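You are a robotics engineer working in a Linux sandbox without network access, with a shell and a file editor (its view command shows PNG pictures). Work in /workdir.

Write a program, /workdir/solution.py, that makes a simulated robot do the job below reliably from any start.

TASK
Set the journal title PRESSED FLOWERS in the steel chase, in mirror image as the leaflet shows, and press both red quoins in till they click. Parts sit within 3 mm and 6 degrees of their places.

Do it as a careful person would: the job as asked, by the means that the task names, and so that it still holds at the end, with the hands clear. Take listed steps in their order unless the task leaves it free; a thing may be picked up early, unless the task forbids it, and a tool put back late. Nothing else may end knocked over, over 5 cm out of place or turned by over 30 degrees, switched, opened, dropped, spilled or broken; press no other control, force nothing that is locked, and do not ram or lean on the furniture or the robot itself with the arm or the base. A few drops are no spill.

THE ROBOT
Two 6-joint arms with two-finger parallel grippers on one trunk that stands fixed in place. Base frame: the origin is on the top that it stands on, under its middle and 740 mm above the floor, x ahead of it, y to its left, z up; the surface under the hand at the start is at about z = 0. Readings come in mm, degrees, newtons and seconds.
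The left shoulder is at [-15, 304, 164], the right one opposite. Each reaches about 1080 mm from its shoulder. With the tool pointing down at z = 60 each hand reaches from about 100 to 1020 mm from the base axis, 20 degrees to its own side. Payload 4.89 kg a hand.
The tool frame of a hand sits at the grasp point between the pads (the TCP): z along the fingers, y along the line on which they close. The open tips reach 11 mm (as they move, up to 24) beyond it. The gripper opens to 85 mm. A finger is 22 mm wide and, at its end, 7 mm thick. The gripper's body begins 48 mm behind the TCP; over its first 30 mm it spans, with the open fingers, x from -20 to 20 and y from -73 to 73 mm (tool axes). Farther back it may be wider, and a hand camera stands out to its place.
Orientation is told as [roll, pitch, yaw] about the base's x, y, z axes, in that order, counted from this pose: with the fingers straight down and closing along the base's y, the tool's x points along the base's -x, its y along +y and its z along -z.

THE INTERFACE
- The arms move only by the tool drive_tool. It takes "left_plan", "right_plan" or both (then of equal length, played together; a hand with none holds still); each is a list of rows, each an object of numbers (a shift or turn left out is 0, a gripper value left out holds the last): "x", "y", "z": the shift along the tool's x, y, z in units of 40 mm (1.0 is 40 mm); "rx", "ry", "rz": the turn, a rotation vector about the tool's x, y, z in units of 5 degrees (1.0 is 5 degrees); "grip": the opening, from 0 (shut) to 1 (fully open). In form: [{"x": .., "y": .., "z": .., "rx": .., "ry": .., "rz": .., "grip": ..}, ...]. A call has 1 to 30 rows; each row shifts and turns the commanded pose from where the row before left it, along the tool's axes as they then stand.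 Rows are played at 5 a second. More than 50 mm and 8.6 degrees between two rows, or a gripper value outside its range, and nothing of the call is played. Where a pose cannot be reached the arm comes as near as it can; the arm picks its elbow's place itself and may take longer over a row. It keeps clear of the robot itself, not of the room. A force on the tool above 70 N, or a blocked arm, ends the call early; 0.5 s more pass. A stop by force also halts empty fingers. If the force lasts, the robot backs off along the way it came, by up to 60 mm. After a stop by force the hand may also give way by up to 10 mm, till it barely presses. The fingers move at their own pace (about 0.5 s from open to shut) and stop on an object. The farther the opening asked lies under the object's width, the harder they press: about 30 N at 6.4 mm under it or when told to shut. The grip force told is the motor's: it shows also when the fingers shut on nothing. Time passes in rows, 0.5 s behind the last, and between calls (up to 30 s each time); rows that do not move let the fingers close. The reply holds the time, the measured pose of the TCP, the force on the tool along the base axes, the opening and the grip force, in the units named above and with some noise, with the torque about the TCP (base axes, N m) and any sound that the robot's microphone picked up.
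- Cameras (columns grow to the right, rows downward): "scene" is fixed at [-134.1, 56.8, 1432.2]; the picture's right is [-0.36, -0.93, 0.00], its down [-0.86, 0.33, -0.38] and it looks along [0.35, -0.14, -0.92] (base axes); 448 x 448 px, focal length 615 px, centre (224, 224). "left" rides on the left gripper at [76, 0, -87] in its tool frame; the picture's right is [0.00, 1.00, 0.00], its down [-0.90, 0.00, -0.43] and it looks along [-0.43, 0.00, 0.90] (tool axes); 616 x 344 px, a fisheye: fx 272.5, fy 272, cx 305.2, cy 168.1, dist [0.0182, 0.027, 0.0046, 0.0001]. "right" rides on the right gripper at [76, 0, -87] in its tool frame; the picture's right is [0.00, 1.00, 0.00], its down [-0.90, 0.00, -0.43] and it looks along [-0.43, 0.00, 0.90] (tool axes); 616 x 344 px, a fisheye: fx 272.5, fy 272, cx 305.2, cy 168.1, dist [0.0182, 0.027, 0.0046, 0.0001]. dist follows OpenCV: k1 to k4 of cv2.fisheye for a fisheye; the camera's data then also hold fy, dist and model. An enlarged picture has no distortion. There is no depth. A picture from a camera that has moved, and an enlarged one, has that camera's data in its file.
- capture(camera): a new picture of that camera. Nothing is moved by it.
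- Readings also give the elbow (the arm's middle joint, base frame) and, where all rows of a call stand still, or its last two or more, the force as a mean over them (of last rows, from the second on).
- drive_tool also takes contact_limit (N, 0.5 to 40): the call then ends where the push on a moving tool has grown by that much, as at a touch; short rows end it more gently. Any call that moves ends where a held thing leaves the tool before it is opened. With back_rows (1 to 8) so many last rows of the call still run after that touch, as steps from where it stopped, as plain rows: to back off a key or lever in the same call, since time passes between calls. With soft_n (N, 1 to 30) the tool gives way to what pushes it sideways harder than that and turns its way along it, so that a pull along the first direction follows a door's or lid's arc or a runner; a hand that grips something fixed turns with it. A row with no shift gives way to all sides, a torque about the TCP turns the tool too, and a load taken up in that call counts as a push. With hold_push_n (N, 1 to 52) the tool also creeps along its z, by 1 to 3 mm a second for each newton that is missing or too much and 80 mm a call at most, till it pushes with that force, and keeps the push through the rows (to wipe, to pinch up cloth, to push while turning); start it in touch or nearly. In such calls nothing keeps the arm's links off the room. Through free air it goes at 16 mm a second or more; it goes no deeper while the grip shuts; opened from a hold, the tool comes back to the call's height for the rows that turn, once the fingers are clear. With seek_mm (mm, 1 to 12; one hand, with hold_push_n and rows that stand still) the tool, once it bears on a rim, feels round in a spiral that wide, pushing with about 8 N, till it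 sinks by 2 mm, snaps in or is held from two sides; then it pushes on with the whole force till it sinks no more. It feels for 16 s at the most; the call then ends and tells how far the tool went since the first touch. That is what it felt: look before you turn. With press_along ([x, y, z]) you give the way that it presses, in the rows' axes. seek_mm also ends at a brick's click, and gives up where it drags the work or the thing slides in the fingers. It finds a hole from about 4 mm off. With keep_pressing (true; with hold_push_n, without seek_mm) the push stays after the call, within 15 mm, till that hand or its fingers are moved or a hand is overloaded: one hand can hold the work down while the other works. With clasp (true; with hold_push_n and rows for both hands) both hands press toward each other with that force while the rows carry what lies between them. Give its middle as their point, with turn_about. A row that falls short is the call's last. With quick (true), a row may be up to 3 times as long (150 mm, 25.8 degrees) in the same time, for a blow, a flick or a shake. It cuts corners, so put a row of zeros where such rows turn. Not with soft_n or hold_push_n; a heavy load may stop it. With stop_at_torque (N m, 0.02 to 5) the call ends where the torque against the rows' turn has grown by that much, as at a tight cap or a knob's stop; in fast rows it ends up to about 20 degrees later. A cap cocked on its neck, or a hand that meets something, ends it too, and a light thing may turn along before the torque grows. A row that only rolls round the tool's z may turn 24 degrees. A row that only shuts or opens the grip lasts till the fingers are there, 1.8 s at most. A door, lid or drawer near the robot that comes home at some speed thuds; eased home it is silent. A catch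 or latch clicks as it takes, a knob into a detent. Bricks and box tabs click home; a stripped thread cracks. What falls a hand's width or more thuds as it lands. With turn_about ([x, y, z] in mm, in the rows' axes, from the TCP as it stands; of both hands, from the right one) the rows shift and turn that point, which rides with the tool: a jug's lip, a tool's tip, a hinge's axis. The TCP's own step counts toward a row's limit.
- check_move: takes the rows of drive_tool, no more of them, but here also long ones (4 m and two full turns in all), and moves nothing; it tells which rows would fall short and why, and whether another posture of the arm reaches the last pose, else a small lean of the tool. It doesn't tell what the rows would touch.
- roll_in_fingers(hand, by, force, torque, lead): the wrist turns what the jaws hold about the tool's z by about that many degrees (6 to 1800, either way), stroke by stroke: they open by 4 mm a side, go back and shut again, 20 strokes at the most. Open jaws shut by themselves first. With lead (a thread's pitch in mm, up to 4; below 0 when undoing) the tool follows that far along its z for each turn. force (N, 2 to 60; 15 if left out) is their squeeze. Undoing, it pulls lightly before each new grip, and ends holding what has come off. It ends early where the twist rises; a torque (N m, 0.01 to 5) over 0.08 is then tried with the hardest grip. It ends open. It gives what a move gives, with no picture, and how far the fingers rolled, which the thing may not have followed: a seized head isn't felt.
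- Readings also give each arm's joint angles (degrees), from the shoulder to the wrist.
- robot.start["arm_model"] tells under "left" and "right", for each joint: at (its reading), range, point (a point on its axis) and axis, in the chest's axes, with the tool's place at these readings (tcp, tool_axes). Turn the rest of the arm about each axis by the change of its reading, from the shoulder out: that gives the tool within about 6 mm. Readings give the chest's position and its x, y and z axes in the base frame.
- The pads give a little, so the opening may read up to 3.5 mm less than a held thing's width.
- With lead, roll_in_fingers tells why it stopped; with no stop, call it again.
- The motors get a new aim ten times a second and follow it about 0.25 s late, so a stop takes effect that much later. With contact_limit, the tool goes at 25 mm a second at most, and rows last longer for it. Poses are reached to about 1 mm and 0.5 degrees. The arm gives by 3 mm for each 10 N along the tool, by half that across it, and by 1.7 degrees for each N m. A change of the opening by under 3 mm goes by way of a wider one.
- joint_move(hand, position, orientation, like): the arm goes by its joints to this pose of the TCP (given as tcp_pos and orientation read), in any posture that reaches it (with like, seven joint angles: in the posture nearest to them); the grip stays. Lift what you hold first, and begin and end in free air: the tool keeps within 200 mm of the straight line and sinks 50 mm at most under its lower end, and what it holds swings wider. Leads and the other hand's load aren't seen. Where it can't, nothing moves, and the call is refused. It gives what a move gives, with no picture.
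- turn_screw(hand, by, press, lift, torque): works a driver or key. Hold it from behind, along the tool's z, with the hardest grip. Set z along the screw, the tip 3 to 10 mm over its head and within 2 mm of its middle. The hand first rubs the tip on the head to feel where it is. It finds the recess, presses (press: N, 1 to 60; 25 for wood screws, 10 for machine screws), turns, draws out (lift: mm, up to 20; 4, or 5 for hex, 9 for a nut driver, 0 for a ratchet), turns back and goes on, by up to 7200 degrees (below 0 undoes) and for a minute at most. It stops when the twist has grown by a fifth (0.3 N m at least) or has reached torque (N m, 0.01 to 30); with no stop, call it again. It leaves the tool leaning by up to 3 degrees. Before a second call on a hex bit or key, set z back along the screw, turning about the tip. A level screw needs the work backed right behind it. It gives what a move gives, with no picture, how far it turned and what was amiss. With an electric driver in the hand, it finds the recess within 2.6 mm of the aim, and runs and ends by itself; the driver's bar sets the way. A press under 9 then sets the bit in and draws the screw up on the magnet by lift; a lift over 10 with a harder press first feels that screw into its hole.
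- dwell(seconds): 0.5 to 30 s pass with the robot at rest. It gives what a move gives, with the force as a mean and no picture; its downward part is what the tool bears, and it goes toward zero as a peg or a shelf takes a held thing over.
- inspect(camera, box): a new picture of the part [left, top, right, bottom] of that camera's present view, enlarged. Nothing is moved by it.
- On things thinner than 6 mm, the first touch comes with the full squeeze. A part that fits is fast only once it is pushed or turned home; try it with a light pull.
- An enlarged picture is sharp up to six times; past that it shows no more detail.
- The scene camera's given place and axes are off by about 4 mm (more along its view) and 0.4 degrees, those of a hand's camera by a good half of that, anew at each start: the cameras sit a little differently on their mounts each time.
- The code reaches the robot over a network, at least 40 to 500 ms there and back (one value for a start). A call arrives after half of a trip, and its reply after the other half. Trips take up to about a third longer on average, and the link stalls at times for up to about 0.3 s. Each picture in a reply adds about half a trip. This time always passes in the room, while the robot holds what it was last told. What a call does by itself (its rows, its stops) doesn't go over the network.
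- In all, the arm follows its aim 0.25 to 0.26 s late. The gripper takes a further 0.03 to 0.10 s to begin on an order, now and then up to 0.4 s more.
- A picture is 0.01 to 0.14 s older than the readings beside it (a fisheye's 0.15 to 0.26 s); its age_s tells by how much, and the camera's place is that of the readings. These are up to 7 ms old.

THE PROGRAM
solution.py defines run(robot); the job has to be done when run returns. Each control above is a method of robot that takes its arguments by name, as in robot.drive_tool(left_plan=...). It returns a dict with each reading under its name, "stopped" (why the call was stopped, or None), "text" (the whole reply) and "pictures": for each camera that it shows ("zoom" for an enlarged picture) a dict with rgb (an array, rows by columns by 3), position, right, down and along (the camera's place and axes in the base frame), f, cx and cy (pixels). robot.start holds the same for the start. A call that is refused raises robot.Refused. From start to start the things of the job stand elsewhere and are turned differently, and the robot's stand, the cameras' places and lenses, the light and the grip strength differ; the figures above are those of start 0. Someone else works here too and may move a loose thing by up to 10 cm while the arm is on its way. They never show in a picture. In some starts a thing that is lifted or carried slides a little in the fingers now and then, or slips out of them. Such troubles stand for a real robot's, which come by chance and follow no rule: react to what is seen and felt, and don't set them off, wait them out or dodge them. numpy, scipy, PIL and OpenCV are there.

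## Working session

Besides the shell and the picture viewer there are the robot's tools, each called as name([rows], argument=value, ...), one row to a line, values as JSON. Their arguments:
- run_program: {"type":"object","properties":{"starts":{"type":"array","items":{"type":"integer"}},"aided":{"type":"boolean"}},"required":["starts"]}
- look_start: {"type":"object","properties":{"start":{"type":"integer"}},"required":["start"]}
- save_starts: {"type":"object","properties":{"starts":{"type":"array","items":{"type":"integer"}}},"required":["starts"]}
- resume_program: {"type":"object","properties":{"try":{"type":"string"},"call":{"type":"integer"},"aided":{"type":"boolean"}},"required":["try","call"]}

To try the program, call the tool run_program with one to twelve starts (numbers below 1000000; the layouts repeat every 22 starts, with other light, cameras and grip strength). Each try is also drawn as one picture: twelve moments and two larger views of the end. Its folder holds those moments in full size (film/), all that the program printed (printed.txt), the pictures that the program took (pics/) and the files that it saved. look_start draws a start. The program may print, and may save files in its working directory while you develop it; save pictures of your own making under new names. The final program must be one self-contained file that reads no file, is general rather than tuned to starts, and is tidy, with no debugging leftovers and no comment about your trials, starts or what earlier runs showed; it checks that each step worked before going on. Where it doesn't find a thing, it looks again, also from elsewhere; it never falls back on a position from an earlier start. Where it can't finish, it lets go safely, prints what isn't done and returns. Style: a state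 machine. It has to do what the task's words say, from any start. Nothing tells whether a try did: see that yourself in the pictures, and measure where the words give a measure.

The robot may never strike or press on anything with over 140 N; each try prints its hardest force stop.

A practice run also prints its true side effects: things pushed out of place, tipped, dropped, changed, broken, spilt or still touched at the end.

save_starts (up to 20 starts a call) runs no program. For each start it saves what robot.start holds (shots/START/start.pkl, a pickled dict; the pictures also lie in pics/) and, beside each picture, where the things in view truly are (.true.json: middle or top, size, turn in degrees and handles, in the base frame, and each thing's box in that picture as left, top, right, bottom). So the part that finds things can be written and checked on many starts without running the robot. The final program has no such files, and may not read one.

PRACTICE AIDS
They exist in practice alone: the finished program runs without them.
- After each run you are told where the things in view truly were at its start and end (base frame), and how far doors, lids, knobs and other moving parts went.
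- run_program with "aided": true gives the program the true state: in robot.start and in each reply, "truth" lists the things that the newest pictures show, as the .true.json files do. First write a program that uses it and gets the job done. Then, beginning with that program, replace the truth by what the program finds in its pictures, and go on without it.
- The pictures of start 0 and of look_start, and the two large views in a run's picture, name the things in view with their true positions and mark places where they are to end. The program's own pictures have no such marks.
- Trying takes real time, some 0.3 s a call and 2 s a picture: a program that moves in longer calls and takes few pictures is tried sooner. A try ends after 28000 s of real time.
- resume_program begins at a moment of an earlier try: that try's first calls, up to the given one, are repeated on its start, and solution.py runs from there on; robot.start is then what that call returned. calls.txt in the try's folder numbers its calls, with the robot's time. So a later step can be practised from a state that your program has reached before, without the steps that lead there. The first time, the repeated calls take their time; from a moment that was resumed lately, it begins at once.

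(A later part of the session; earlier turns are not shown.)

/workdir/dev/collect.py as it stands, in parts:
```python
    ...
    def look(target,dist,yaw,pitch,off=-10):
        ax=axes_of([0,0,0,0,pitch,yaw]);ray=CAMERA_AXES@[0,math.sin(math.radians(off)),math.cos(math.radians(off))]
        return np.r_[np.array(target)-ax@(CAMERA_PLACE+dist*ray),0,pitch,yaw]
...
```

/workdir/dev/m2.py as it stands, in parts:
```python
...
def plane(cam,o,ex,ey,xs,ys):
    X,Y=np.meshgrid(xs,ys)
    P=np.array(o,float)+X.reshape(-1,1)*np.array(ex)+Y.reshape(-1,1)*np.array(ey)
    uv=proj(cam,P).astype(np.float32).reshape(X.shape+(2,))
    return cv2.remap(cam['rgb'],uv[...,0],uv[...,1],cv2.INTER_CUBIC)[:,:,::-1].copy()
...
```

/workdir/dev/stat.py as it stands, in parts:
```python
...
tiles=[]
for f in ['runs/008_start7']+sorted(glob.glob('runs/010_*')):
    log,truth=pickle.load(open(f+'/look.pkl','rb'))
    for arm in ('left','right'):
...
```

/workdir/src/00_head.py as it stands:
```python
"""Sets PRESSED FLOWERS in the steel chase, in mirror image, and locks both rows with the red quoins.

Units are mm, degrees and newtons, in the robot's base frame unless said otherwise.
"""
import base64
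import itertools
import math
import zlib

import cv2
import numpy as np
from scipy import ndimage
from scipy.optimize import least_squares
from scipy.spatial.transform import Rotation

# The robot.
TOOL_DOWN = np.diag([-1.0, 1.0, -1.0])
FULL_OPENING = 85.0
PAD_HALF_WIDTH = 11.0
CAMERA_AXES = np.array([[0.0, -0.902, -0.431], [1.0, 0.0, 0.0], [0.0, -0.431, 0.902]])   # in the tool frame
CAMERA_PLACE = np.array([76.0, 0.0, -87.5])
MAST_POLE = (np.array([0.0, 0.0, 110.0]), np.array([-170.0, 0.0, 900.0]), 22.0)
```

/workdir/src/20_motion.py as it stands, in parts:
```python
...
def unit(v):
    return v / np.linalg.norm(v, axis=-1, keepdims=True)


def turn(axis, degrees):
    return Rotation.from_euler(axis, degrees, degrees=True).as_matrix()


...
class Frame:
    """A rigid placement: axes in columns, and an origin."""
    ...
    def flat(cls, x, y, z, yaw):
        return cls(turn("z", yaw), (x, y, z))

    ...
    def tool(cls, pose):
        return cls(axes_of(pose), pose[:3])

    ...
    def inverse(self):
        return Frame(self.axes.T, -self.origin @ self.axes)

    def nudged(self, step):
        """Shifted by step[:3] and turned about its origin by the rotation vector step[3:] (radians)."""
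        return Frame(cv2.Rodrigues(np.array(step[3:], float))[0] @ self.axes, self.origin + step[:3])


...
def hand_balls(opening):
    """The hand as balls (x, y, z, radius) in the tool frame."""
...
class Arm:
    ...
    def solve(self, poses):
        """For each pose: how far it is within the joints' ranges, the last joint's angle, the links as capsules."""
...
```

View /workdir/dev/v.png

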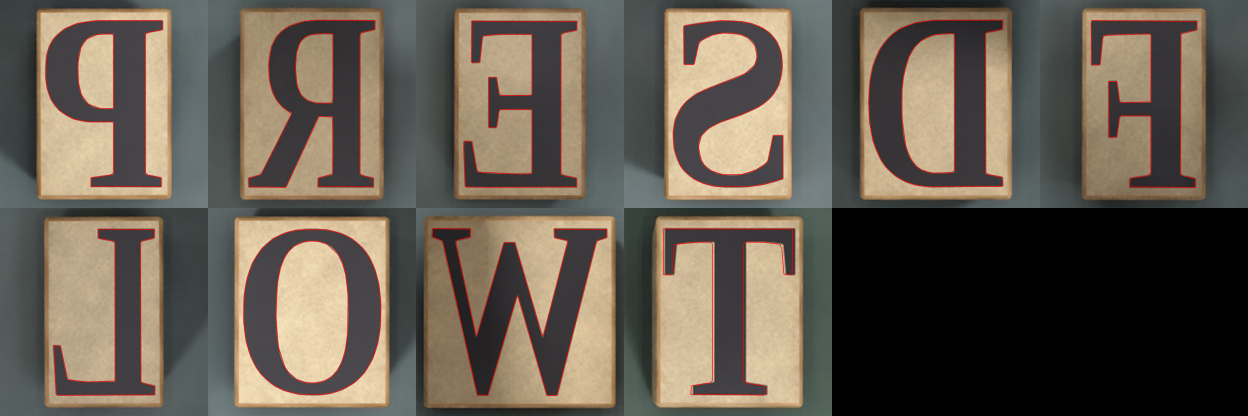

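```bash
cd /workdir; cat > src/05_things.py <<'E'

# The job. A part's frame lies at its middle: x along the row, y up the letter, z out of its face.
# The chase's frame lies on the table: x toward the closed end of its two pockets.
DEPTH = 24.0
SIZES = {letter: np.array([width, DEPTH, 23.0]) for letter, width in
         dict(P=17, R=18, E=16.5, S=16, D=19, F=15.5, L=15, O=19.5, W=24, T=18.5).items()}
SIZES.update({"wide spacer": np.array([18.0, DEPTH, 20.0]), "narrow spacer": np.array([12.5, DEPTH, 20.0]),
              "quoin": np.array([14.0, DEPTH, 22.0]), "block": np.array([17.5, DEPTH, 23.0])})
ROWS = ((25.0, [*"PRESSED", "wide spacer"]), (-25.0, [*"FLOWERS", "narrow spacer"]))
CHASE_SIZE = np.array([190.0, 112.0, 13.0])
POCKET_END, POCKET_FLOOR = 76.0, 4.0
QUOIN_FOOT, QUOIN_TAPER = 2.0, 6.0
TRAY_FLOOR = 6.0
LEAFLET_WIDTH, LEAFLET_LENGTH, LEAFLET_SLOPE = 418.0, 302.0, 61.0

# Weights of log red, green and blue by which each thing stands out from what is round it by about 1.
TINTS = {"ink": (-0.9, 0, 0), "block": (2, 0, -2), "wide spacer": (-1.3, -1.3, 2.6), "narrow spacer": (0.7, 0.7, -1.4),
         "quoin": (1.2, -1.2, 0), "chase": (5, -10, 5), "leaflet": (1.5, 0, 0)}
E
cat > src/30_vision.py <<'E'

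# --------------------------------------------------------------------------- pictures


class View:
    """An enlarged picture of a hand's camera, and how that hand stood."""

    def __init__(self, picture, arm):
        self.arm, self.tool = arm, Frame.tool(arm.pose)
        given = Frame(np.c_[picture["right"], picture["down"], picture["along"]], picture["position"])
        self.lens = self.tool.inverse() @ given
        self.focal, self.centre = picture["f"], np.array([picture["cx"], picture["cy"]])
        self.logs = np.log(cv2.GaussianBlur(picture["rgb"].astype(np.float32), (0, 0), 0.7) + 4)
        self.free = np.ones(self.logs.shape[:2], np.uint8)
        balls = hand_balls(arm.opening)
        for side in (-1, 1):
            finger = balls[(side * balls[:, 1] > 0) & (balls[:, 2] > -40)]
            ends = [finger[:, :3] + finger[:, 3:] * way for way in np.vstack([np.eye(3), -np.eye(3)])]
            self.cover(self.tool(np.vstack(ends)))

    @property
    def camera(self):
        return self.tool @ self.arm.mount @ self.lens

    def cover(self, corners):
        """Marks what lies behind a convex body as unseen."""
        cv2.fillConvexPoly(self.free, cv2.convexHull(self.project(corners).astype(np.int32)), 0)

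    def project(self, points):
        local = self.camera.inverse()(points)
        return self.centre + self.focal * local[..., :2] / np.maximum(local[..., 2:], 1)

    def scale(self, point):
        """Pixels to the mm at this point."""
        return self.focal / max(self.camera.inverse()(point)[2], 1)

    def at_height(self, points, z):
        """Where the rays to these points cross a level plane."""
        rays = points - self.camera.origin
        return self.camera.origin + rays * (z - self.camera.origin[2]) / rays[..., 2:]

    def read(self, pixels):
        """The logs of the colours at a grid of pixels, and whether each is seen."""
        pixels = pixels.astype(np.float32)
        return (cv2.remap(self.logs, pixels, None, cv2.INTER_LINEAR, borderMode=cv2.BORDER_REPLICATE),
                cv2.remap(self.free, pixels, None, cv2.INTER_NEAREST) > 0)

    def sees(self, points):
        return self.read(self.project(points)[None])[1].all()

    def flattened(self, plane, half, step=1.0):
        """The picture on a grid round the plane's origin; columns go with its x, rows with its y."""
        x, y = np.meshgrid(*(step * np.arange(-round(h / step), round(h / step) + 1) for h in half))
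        return self.read(self.project(plane(np.dstack([x, y, 0 * x]))))


def box_corners(size):
    return np.array(list(itertools.product(*[(-s / 2, s / 2) for s in size])))


def body(kind):
    """The corners of a thing in its own frame."""
    if kind == "chase":
        return box_corners(CHASE_SIZE) + (0, 0, CHASE_SIZE[2] / 2)
    if kind == "leaflet":
        return box_corners((LEAFLET_LENGTH / 2, LEAFLET_WIDTH, 1)) @ turn("y", LEAFLET_SLOPE) + leaflet_point(0.25)
    corners = box_corners(SIZES[kind])
    if kind == "quoin":
        foot = corners[corners[:, 2] < 0]
        return np.vstack([corners[corners[:, 2] > 0], foot + (0, 0, QUOIN_TAPER),
                          foot - np.sign(foot) * (QUOIN_FOOT, 0, 0)])
    return corners


def leaflet_point(share):
    """A point up the leaflet's middle, in the frame of its lower edge."""
    return turn("y", -LEAFLET_SLOPE) @ (share * LEAFLET_LENGTH, 0, 0)


@functools.lru_cache(maxsize=None)
def marks(kind):
    """The outlines of what is printed on top of a thing, each with the tint inside it."""
    if kind == "chase":
        return [(np.array(TINTS["quoin"]), np.array([(-81, y, 13), (-90, y + 6, 13), (-90, y - 6, 13)], float))
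                for y, _ in ROWS]
    loops = [np.array([p.split(",") for p in text.split()], float) / 10 for text in GLYPHS[kind].split("/")]
    return [(np.array(TINTS["ink"]) * (-1 if i else 1), np.c_[loop, np.full(len(loop), SIZES[kind][2] / 2)])
            for i, loop in enumerate(loops)]


def outlines(kind, frame, view):
    """The closed lines by which a thing is measured: a letter's ink, else its silhouette."""
    if kind in GLYPHS:
        return marks(kind)
    corners = body(kind)
    hull = cv2.convexHull(view.project(frame(corners)).astype(np.float32), returnPoints=False)[:, 0]
    return [(np.array(TINTS[kind]), corners[hull])] + (marks(kind) if kind == "chase" else [])


class Trace:
    """The edges of a thing as one picture shows them, sought within reach (mm) of where it is thought to be."""

    def __init__(self, kind, frame, view, reach, held=False):
        self.view, self.scale = view, view.scale(frame.origin)
        self.spacing = 0.7 if kind in SIZES else 2.5
        points, across, tints = [], [], []
        for tint, loop in outlines(kind, frame, view):
            corners = view.project(frame(loop))
            sides = np.roll(corners, -1, 0) - corners
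            lengths = np.linalg.norm(np.roll(loop, -1, 0) - loop, axis=1)
            at = np.arange(self.spacing / 2, lengths.sum(), self.spacing)
            side = np.searchsorted(np.cumsum(lengths), at)
            share = 1 - (np.cumsum(lengths)[side] - at) / lengths[side]
            inward = np.sign(cv2.contourArea(corners.astype(np.float32), oriented=True)) * np.array([-1, 1])
            points.append(loop[side] + share[:, None] * (np.roll(loop, -1, 0) - loop)[side])
            across.append(unit(sides[side] + 1e-9)[:, ::-1] * inward)
            tints.append(np.tile(tint, (len(at), 1)))
        points, across, tints = np.vstack(points), np.vstack(across), np.vstack(tints)

        blur = max(0.15 * self.scale, 0.8 if kind in GLYPHS else 1.2)
        span = max(reach * self.scale, 1.5)
        offsets = blur / 2 * np.arange(-math.ceil(2 * span / blur) - 5, math.ceil(2 * span / blur) + 6)
        pixels = view.project(frame(points))
        profiles, seen = 0, held
        for aside in (-0.35, 0, 0.35):
            start = pixels + aside * self.spacing * self.scale * across[:, ::-1] * (1, -1)
            logs, free = view.read(start[:, None] + offsets[:, None] * across[:, None])
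            profiles, seen = profiles + (logs * tints[:, None]).sum(2) / 3, held | free.all(1)
        rises = 6 * ndimage.gaussian_filter1d(profiles, 2, axis=1, order=1)
        peak = (rises * (np.abs(offsets) <= span) * np.exp(-0.5 * (offsets / span) ** 2)).argmax(1)
        rows, peak = np.arange(len(peak)), np.clip(peak, 1, len(offsets) - 2)
        before, rise, after = rises[rows, peak - 1], rises[rows, peak], rises[rows, peak + 1]
        offset = offsets[peak] + blur / 2 * np.clip((after - before) / (4 * rise - 2 * (after + before) + 1e-9), -1, 1)
        found = seen & (rise > 0.18)
        self.sought, self.shown = seen.sum(), seen.mean()
        self.points, self.across = points[found], across[found]
        self.pixels = (pixels + offset[:, None] * across)[found]

    def misses(self, frame):
        return ((self.view.project(frame(self.points)) - self.pixels) * self.across).sum(1) / self.scale

    def support(self, frame):
        """The share of the sought outline that the picture bears out."""
        return np.exp(-(self.misses(frame) / math.hypot(0.25, 0.7 / self.scale)) ** 2).sum() / max(self.sought, 1)


LEVEL = (20, 20, 0, 0, 0, 1)      # how far a thing may be off, as shifts (mm) and turns (radians), if it lies flat


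def adjust(misses, doubts, reach):
    """The step that makes the misses least, with the doubts as its expected size; it keeps to 0 where they are 0."""
    spread = np.diag(np.asarray(doubts, float))[np.flatnonzero(doubts)]
    steps = np.zeros(len(spread))
    for _ in range(3):
        now = misses(steps @ spread)
        slopes = np.array([misses((steps + d) @ spread) - now for d in 1e-4 * np.eye(len(steps))]).T / 1e-4
        weighted = slopes.T / (1 + (3 * now / reach) ** 2)
        steps -= np.linalg.solve(weighted @ slopes + np.eye(len(steps)), weighted @ now + steps)
    return steps @ spread


def fit(kind, frame, views, reaches=(2.5, 1.2, 0.7), doubts=LEVEL, held=False):
    """The thing's frame that agrees best with the pictures, and the share of its outline that they bear out."""
    for reach in reaches:
        traces = [Trace(kind, frame, view, reach, held) for view in views]
        frame = frame.nudged(adjust(lambda step: np.concatenate([t.misses(frame.nudged(step)) for t in traces]),
                                    doubts, reach))
    return frame, sum(t.support(frame) * t.sought for t in traces) / max(sum(t.sought for t in traces), 40)


def stamp(areas, yaw, half, step=1.0):
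    """A filter that gives the weighted sum of the means over these areas (weight, loops), turned by yaw."""
    size, total = 2 * round(half / step) + 1, 0
    for weight, loops in areas:
        fine = np.zeros((4 * size, 4 * size), np.uint8)
        turned = [np.asarray(loop, float)[:, :2] @ turn("z", yaw)[:2, :2].T for loop in loops]
        cv2.fillPoly(fine, [np.round(16 * (4 * loop / step + 2 * size - 0.5)).astype(np.int32) for loop in turned],
                     255, shift=4)
        coarse = cv2.resize(fine, (size, size), interpolation=cv2.INTER_AREA).astype(np.float32)
        total = total + weight * coarse / coarse.sum()
    return total.astype(np.float32)


def rectangle(x0, x1, y0, y1):
    return [(x0, y0), (x1, y0), (x1, y1), (x0, y1)]


# --------------------------------------------------------------------------- the chase and the leaflet


def mosaic(views, centre, half, step):
    """The mean of the pictures on a level plane, less the table's colour."""
    total, count = 0, 0
    for view in views:
        logs, seen = view.flattened(Frame.flat(*centre, 0), half, step)
        if seen.any():
            green = seen & (logs @ TINTS["chase"] < np.percentile(logs[seen] @ TINTS["chase"], 35))
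            total, count = total + (logs - np.median(logs[green | ~green.any()], axis=0)) * seen[..., None], count + seen
    return (total / np.maximum(count, 1)[..., None]).astype(np.float32)


def best_place(layers, centre, yaws, half, step):
    """The level frame where the stamps of the layers (picture, areas) respond most."""
    best = (-np.inf, None)
    for yaw in yaws:
        response = sum(cv2.filter2D(picture.astype(np.float32), -1, stamp(areas, yaw, half, step),
                                    borderType=cv2.BORDER_CONSTANT) for picture, areas in layers)
        _, top, _, at = cv2.minMaxLoc(response)
        if top > best[0]:
            best = (top, Frame.flat(*(centre[:2] + step * (np.array(at) - np.array(response.shape[::-1]) // 2)), 0, yaw))
    return best[1]


def find_chase(views):
    centre, (long, wide) = np.array([280.0, 0.0, CHASE_SIZE[2]]), CHASE_SIZE[:2] / 2
    picture = mosaic(views, centre, (260, 360), 3)
    plate = rectangle(-long, long, -wide, wide)
    rim = [rectangle(-long - 12, long + 12, -wide - 12, wide + 12), plate]
    redness = np.clip(picture @ TINTS["quoin"], 0, 0.6)
    layers = [(np.clip(picture @ TINTS["chase"], 0, 1), [(1, [plate]), (-1, rim)]),
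              (redness, [(1, [rectangle(-90, -64, y - 6, y + 6) for y, _ in ROWS]), (-1, [plate])])]
    frame = best_place(layers, centre, range(0, 360, 4), 126, 3)
    frame, support = max((fit("chase", frame @ Frame.flat(0, 0, 0, yaw), views, (8, 4, 2.5)) for yaw in (0, 180)),
                         key=lambda found: found[1])
    return frame, support


def find_leaflet(views):
    centre, wide = np.array([470.0, 0.0, 0.0]), LEAFLET_WIDTH / 2
    picture = mosaic(views, centre, (120, 520), 3)
    paper = np.clip(np.minimum(picture @ TINTS["leaflet"] * 2, picture @ TINTS["chase"] * 2), 0, 1)
    areas = [(1, [rectangle(3, 24, -wide, wide)]), (-0.8, [rectangle(-20, -3, -wide, wide)]),
             (-0.2, [rectangle(3, 24, wide + 15, wide + 45), rectangle(3, 24, -wide - 45, -wide - 15)])]
    frame = best_place([(paper, areas)], centre, np.arange(-20, 20.1, 1), 260, 3)
    return fit("leaflet", frame, views, (10, 5, 3))


def calibrate(arm, chase, views):
    """Finds how the arm's camera really sits, from pictures of the chase from several sides; gives the chase too."""
    doubts = np.r_[LEVEL, (1.0,) * 3, (0.002,) * 3]
    step = np.zeros(12)
    for reach in (5, 2.5, 1.2, 0.8):
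        traces = [Trace("chase", chase, view, reach) for view in views]
        mount = arm.mount

        def misses(step):
            arm.mount = Frame(np.eye(3), CAMERA_PLACE).nudged(step[6:]) @ Frame(np.eye(3), -CAMERA_PLACE)
            return np.concatenate([trace.misses(chase.nudged(step[:6])) for trace in traces])

        step = adjust(misses, doubts, reach)
        misses(step)
        chase = chase.nudged(step[:6])
    return chase, step[6:]
E
sed -i 's/^import base64$/import functools/; /^import zlib$/d; /least_squares/d' src/00_head.py
cat > dev/h.py <<'E'
import pickle,glob,sys,time
exec(''.join(open(f).read() for f in sorted(glob.glob('/workdir/src/*.py'))))
np.set_printoptions(precision=2,suppress=True,linewidth=160)
class Fake:
    def __init__(s,n): s.name=n;s.mount=Frame(np.eye(3),np.zeros(3));s.opening=85
def load(f,opening=85):
    log,truth=pickle.load(open(f+'/look.pkl','rb'))
    arms={n:Fake(n) for n in ('left','right')};V=[]
    for e in log:
        tag,a,pose,p=e[:4]
        arms[a].pose=pose;arms[a].opening=e[4] if len(e)>4 else opening;v=View(p,arms[a]);v.tag=tag;v.rgb=p['rgb'];V.append(v)
    return arms,V,truth
RUNS=['runs/008_start7']+sorted(glob.glob('runs/010_*'))
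def draw(v,items,sc=1):
    im=np.ascontiguousarray(v.rgb[...,::-1]);im=cv2.resize(im,None,fx=sc,fy=sc,interpolation=cv2.INTER_CUBIC)
    for kind,fr,*txt in items:
        for t,l in outlines(kind,fr,v):
            cv2.polylines(im,[np.round(((v.project(fr(l))+.5)*sc-.5)*16).astype(np.int32)],True,(0,255,255),1,cv2.LINE_AA,4)
        if txt: cv2.putText(im,str(txt[0]),tuple((v.project(fr.origin)*sc+(10,-14)).astype(int).tolist()),0,.5,(255,255,255),1)
    return im
def sheet(ims,cols,sc=1,out='dev/v.png'):
    ims=list(ims)
    while len(ims)%cols: ims.append(ims[0]*0)
    cv2.imwrite(out,cv2.resize(np.vstack([np.hstack(ims[i:i+cols]) for i in range(0,len(ims),cols)]),None,fx=sc,fy=sc,interpolation=cv2.INTER_AREA))
E
cat > dev/t1.py <<'E'
exec(open('dev/h.py').read())
for f in RUNS:
    arms,V,truth=load(f);ch=[t for t in truth if 'chase' in t['name']][0]
    print(f,ch['centre'],ch['yaw'])
    for n,a in arms.items():
        S=[v for v in V if v.tag=='survey' and v.arm is a];C=[v for v in V if v.tag=='chase' and v.arm is a]
        t=time.time();c,s=find_chase(S);t1=time.time();l,s2=find_leaflet(S);t2=time.time()
        c2,m=calibrate(a,c,C+S)
        print('  ',n[0],c.origin[:2],round(c.yaw,1),round(s,2),'leaf',l.origin[:2],round(l.yaw,1),round(s2,2),'cal',c2.origin[:2],round(c2.yaw,2),m[:3],np.degrees(m[3:]),[round(fit('chase',c2,[v],(1,))[1],2) for v in C],f'{t1-t:.1f} {t2-t1:.1f} {time.time()-t2:.1f}')
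E
python3 dev/t1.py
```

```text
runs/008_start7 [300.0, 10.0, 7.0] -90.0
   l [301.78   7.9 ] -89.8 0.48 leaf [484.72   0.8 ] 0.9 0.37 cal [299.89   9.59] -89.88 [0.83 0.01 0.27] [-0.2   0.08  0.05] [np.float64(0.93), np.float64(0.9), np.float64(0.93)] 1.2 0.7 0.3
   r [302.62 -10.3 ] 89.8 0.19 leaf [484.52  -0.61] 0.4 0.62 cal [299.57 -10.11] 89.98 [ 1.76  0.19 -1.34] [ 0.13  0.16 -0.09] [np.float64(0.73), np.float64(0.57), np.float64(0.52)] 1.5 0.6 0.3
runs/010_start16 [199.0, 13.0, 7.0] 126.0
   l [194.58  12.38] -55.1 0.2 leaf [475.71  63.47] -0.2 0.39 cal [198.44  12.44] -54.63 [-1.43 -2.74  1.71] [-0.16 -0.18 -0.16] [np.float64(0.81), np.float64(0.73), np.float64(0.82)] 1.6 0.8 0.4
   r [197.12  17.04] -54.6 0.38 leaf [352.66 -26.79] -2.1 0.03 cal [198.1   12.61] -54.79 [ 0.75 -2.01  0.77] [ 0.01 -0.1   0.22] [np.float64(0.86), np.float64(0.85), np.float64(0.82)] 1.8 0.7 0.3
runs/010_start36 [264.0, 63.0, 7.0] -89.0
   l [264.18  60.79] -89.2 0.22 leaf [429.27  75.51] 1.8 0.35 cal [264.1   63.01] -89.1 [-0.19  1.45  2.29] [-0.09  0.05 -0.01] [np.float64(0.92), np.float64(0.86), np.float64(0.94)] 1.3 0.7 0.4
   r [489.27  26.5 ] -88.2 0.21 leaf [434.85   3.34] 1.9 0.14 cal [489.19  20.1 ] -88.22 [-0.36  0.02  1.54] [0.03 0.   0.03] [np.float64(0.0), np.float64(0.0), np.float64(0.0)] 1.4 0.5 0.3
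runs/010_start37 [329.0, 77.0, 7.0] -78.0
   l [330.23  76.81] -78.4 0.32 leaf [479.98 111.58] 0.1 0.46 cal [328.88  77.73] -78.56 [ 1.33 -1.91 -0.64] [-0.31 -0.08 -0.02] [np.float64(0.59), np.float64(0.79), np.float64(0.75)] 1.3 0.5 0.3
   r [447.13  57.87] -175.0 0.04 leaf [352.36 -29.73] 1.8 0.01 cal [441.84  54.1 ] -175.18 [-0.05 -0.21  0.65] [ 0.05  0.   -0.  ] [np.float64(0.05), np.float64(0.03), np.float64(0.0)] 1.2 0.5 0.2
runs/010_start39 [333.0, -90.0, 7.0] 88.0
   l [373.27 -54.19] -3.0 0.26 leaf [480.6   75.18] -0.4 0.16 cal [375.1  -53.39] -2.59 [-1.14 -1.4   2.84] [-0.06  0.03 -0.08] [np.float64(0.4), np.float64(0.39), np.float64(0.45)] 1.3 0.5 0.2
   r [336.8 -90.4] -92.6 0.37 leaf [483.03 -92.14] -0.2 0.45 cal [334.32 -89.61] -92.63 [ 1.67  1.48 -1.96] [0.09 0.14 0.02] [np.float64(0.77), np.float64(0.65), np.float64(0.83)] 1.3 0.5 0.2
runs/010_start8 [317.0, -87.0, 7.0] -87.0
   l [315.27 -91.37] 92.8 0.36 leaf [477.5  -69.01] -0.3 0.25 cal [317.19 -87.68] 92.99 [-1.32 -1.09  1.04] [-0.1  -0.02 -0.  ] [np.float64(0.77), np.float64(0.78), np.float64(0.81)] 1.4 0.8 0.4
   r [315.46 -88.59] 92.6 0.17 leaf [480.26 -92.59] -0.2 0.46 cal [316.5 -87.2] 92.61 [-1.62  1.8   4.63] [0.14 0.13 0.04] [np.float64(0.4), np.float64(0.55), np.float64(0.39)] 1.7 0.7 0.4
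runs/010_start9 [327.0, -88.0, 7.0] -179.0
   l [328.51 -88.72] -179.1 0.36 leaf [452.4   78.26] -2.3 0.32 cal [327.39 -88.03] -179.57 [ 1.08 -2.68 -1.19] [-0.37 -0.1   0.11] [np.float64(0.71), np.float64(0.86), np.float64(0.53)] 1.4 0.5 0.2
   r [327.86 -87.18] -179.3 0.34 leaf [445.72 -66.  ] -2.6 0.19 cal [327.6  -87.83] -179.45 [ 0.9  -0.42 -2.53] [ 0.02 -0.04  0.05] [np.float64(0.84), np.float64(0.73), np.float64(0.66)] 1.4 0.7 0.4
```

```bash
cd /workdir; python3 - <<'E'
s=open('src/30_vision.py').read()
a=s.index('    frame = best_place(layers, centre, range(0, 360, 4), 126, 3)');b=s.index('def find_leaflet')
s=s[:a]+'''    return fit("chase", best_place(layers, centre, range(0, 360, 4), 126, 3), views, (8, 4, 3))


'''+s[b:]
open('src/30_vision.py','w').write(s)
E
cat > dev/t1.py <<'E'
exec(open('dev/h.py').read())
ims=[];mos=[]
for f in RUNS:
    arms,V,truth=load(f);ch=[t for t in truth if 'chase' in t['name']][0]
    S=[v for v in V if v.tag=='survey']
    c,s=find_chase(S);l,s2=find_leaflet(S)
    print(f,ch['centre'],ch['yaw'],c.origin[:2],round(c.yaw,1),round(s,2),'leaf',l.origin[:2],round(l.yaw,1),round(s2,2))
    for n,a in arms.items():
        C=[v for v in V if v.tag=='chase' and v.arm is a]
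        c2,m=calibrate(a,c,C+[v for v in S if v.arm is a])
        print('  ',n[0],'cal',c2.origin[:2],round(c2.yaw,2),m[:3],np.degrees(m[3:]),np.array([fit('chase',c2,[v],(1,))[1] for v in C]))
    l,s2=fit('leaflet',l,S,(4,2));print('   leaf',l.origin[:2],round(l.yaw,1),round(s2,2))
    if f[-1] in '89':
        ims+=[draw(C[0],[('chase',c2)]),draw(S[0],[('leaflet',l)]),draw(S[5],[('leaflet',l)])]
sheet(ims[:6],3,.75)
E
python3 dev/t1.py
```

```text
runs/008_start7 [300.0, 10.0, 7.0] -90.0 [302.     8.53] -89.8 0.29 leaf [484.41  -0.7 ] 0.5 0.38
   l cal [299.89   9.59] -89.88 [0.83 0.01 0.27] [-0.2   0.08  0.05] [0.93 0.9  0.93]
   r cal [299.56   9.5 ] -90.04 [ 1.9   0.76 -1.57] [ 0.29  0.13 -0.04] [0.91 0.84 0.89]
   leaf [482.37  -0.26] 0.4 0.38
runs/010_start16 [199.0, 13.0, 7.0] 126.0 [196.56  14.25] 126.3 0.14 leaf [477.    60.51] 0.5 0.25
   l cal [198.43  12.44] 125.36 [-1.39 -2.85  1.75] [-0.18 -0.2  -0.17] [0.9  0.82 0.9 ]
   r cal [198.09  12.62] 125.32 [ 0.84 -1.99  0.77] [ 0.04 -0.13  0.13] [0.92 0.92 0.9 ]
   leaf [478.04  59.44] 0.0 0.39
runs/010_start36 [264.0, 63.0, 7.0] -89.0 [265.44  60.97] -88.4 0.2 leaf [430.94  73.18] 2.5 0.25
   l cal [264.1   63.01] -89.1 [-0.19  1.45  2.29] [-0.09  0.05 -0.01] [0.92 0.86 0.94]
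   r cal [264.74  63.13] -89.14 [1.98 1.44 1.18] [ 0.22 -0.09  0.23] [0.82 0.78 0.83]
   leaf [430.23  74.88] 2.3 0.18
runs/010_start37 [329.0, 77.0, 7.0] -78.0 [330.76  77.03] -78.1 0.2 leaf [480.62 104.61] 0.3 0.24
   l cal [328.88  77.73] -78.56 [ 1.33 -1.91 -0.64] [-0.31 -0.08 -0.02] [0.59 0.79 0.75]
   r cal [328.69  77.61] -78.34 [ 1.68 -0.17  1.91] [ 0.17  0.09 -0.08] [0.85 0.74 0.87]
   leaf [479.32 104.99] 0.0 0.27
runs/010_start39 [333.0, -90.0, 7.0] 88.0 [336.59 -90.74] 87.6 0.3 leaf [482.96 -92.13] -0.2 0.37
   l cal [334.01 -89.82] 87.34 [-0.65 -1.44  2.27] [-0.    0.   -0.16] [0.84 0.9  0.91]
   r cal [334.32 -89.64] 87.41 [ 1.57  1.48 -1.98] [ 0.1   0.17 -0.  ] [0.85 0.73 0.91]
   leaf [480.92 -90.33] -0.1 0.35
runs/010_start8 [317.0, -87.0, 7.0] -87.0 [315.29 -88.29] -87.3 0.24 leaf [479.96 -92.62] -0.1 0.35
   l cal [317.19 -87.68] -86.99 [-1.37 -1.15  1.03] [-0.11 -0.   -0.02] [0.85 0.87 0.89]
   r cal [316.48 -87.15] -87.4 [-1.62  1.85  4.66] [0.15 0.14 0.04] [0.37 0.63 0.45]
   leaf [479.19 -92.64] -0.2 0.37
runs/010_start9 [327.0, -88.0, 7.0] -179.0 [328.13 -87.57] -179.4 0.34 leaf [450.57  38.02] -2.4 0.36
   l cal [327.39 -88.03] -179.57 [ 1.08 -2.68 -1.19] [-0.37 -0.1   0.11] [0.71 0.86 0.53]
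   r cal [327.6  -87.83] -179.45 [ 0.9  -0.42 -2.53] [ 0.02 -0.04  0.05] [0.84 0.73 0.66]
   leaf [450.4  37.6] -2.3 0.35
```

View /workdir/dev/v.png

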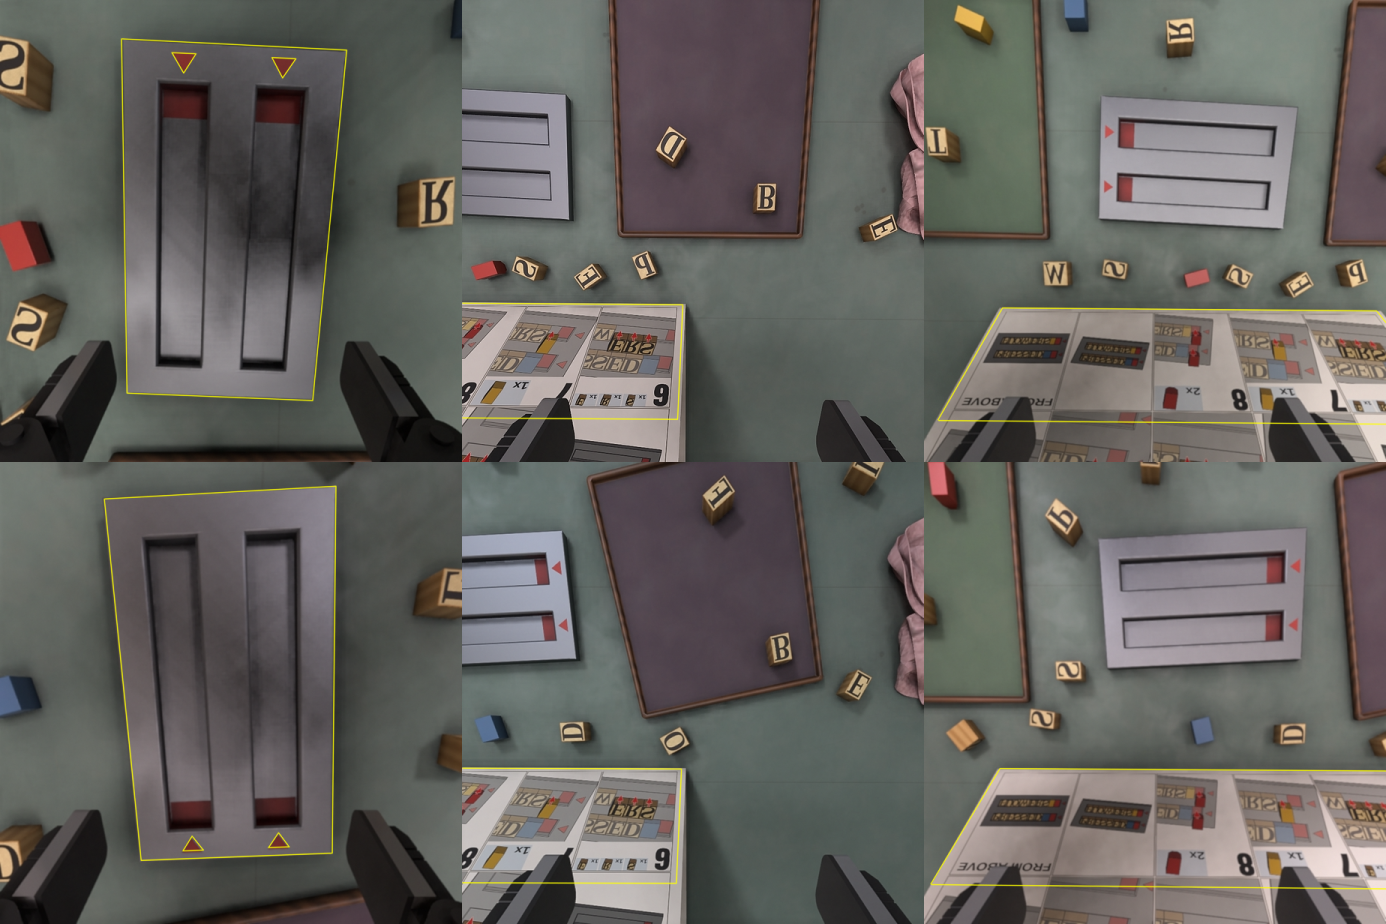

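```bash
cd /workdir; cat > dev/t2.py <<'E'
exec(open('dev/h.py').read())
ims=[]
for f in RUNS[:2]+RUNS[3:4]+RUNS[4:]:
    arms,V,truth=load(f)
    im=np.full((420,420,3),255,np.uint8)
    for n,a in arms.items():
        S=[v for v in V if v.tag=='survey' and v.arm is a]
        px=np.vstack([v.logs[::4,::4].reshape(-1,3) for v in S[2:]]);t=px@TINTS['chase'];T=np.median(px[(t<np.percentile(t,50))],0)
        for v in S:
            g=cv2.GaussianBlur(v.logs,(0,0),1.2);d=g-T;rg=d[...,0]-d[...,1];gb=d[...,1]-d[...,2]
            flat=(cv2.morphologyEx(rg+gb,cv2.MORPH_GRADIENT,np.ones((5,5)))<0.07)&(v.free>0)
            x=np.clip((rg[flat]+.5)*200,0,419).astype(int);y=np.clip(419-(gb[flat]+.7)*200,0,419).astype(int)
            im[y,x]=v.rgb[flat][:,::-1]
    for k in range(-1,4):
        cv2.line(im,(100+k*100,0),(100+k*100,419),(200,200,200) if k else (0,0,0));cv2.line(im,(0,279-k*100),(419,279-k*100),(200,200,200) if k else (0,0,0))
    cv2.putText(im,f[9:],(5,15),0,.5,(0,0,0));ims.append(im)
sheet(ims,3)
E
python3 dev/t2.py
```

```text
(no output)
```

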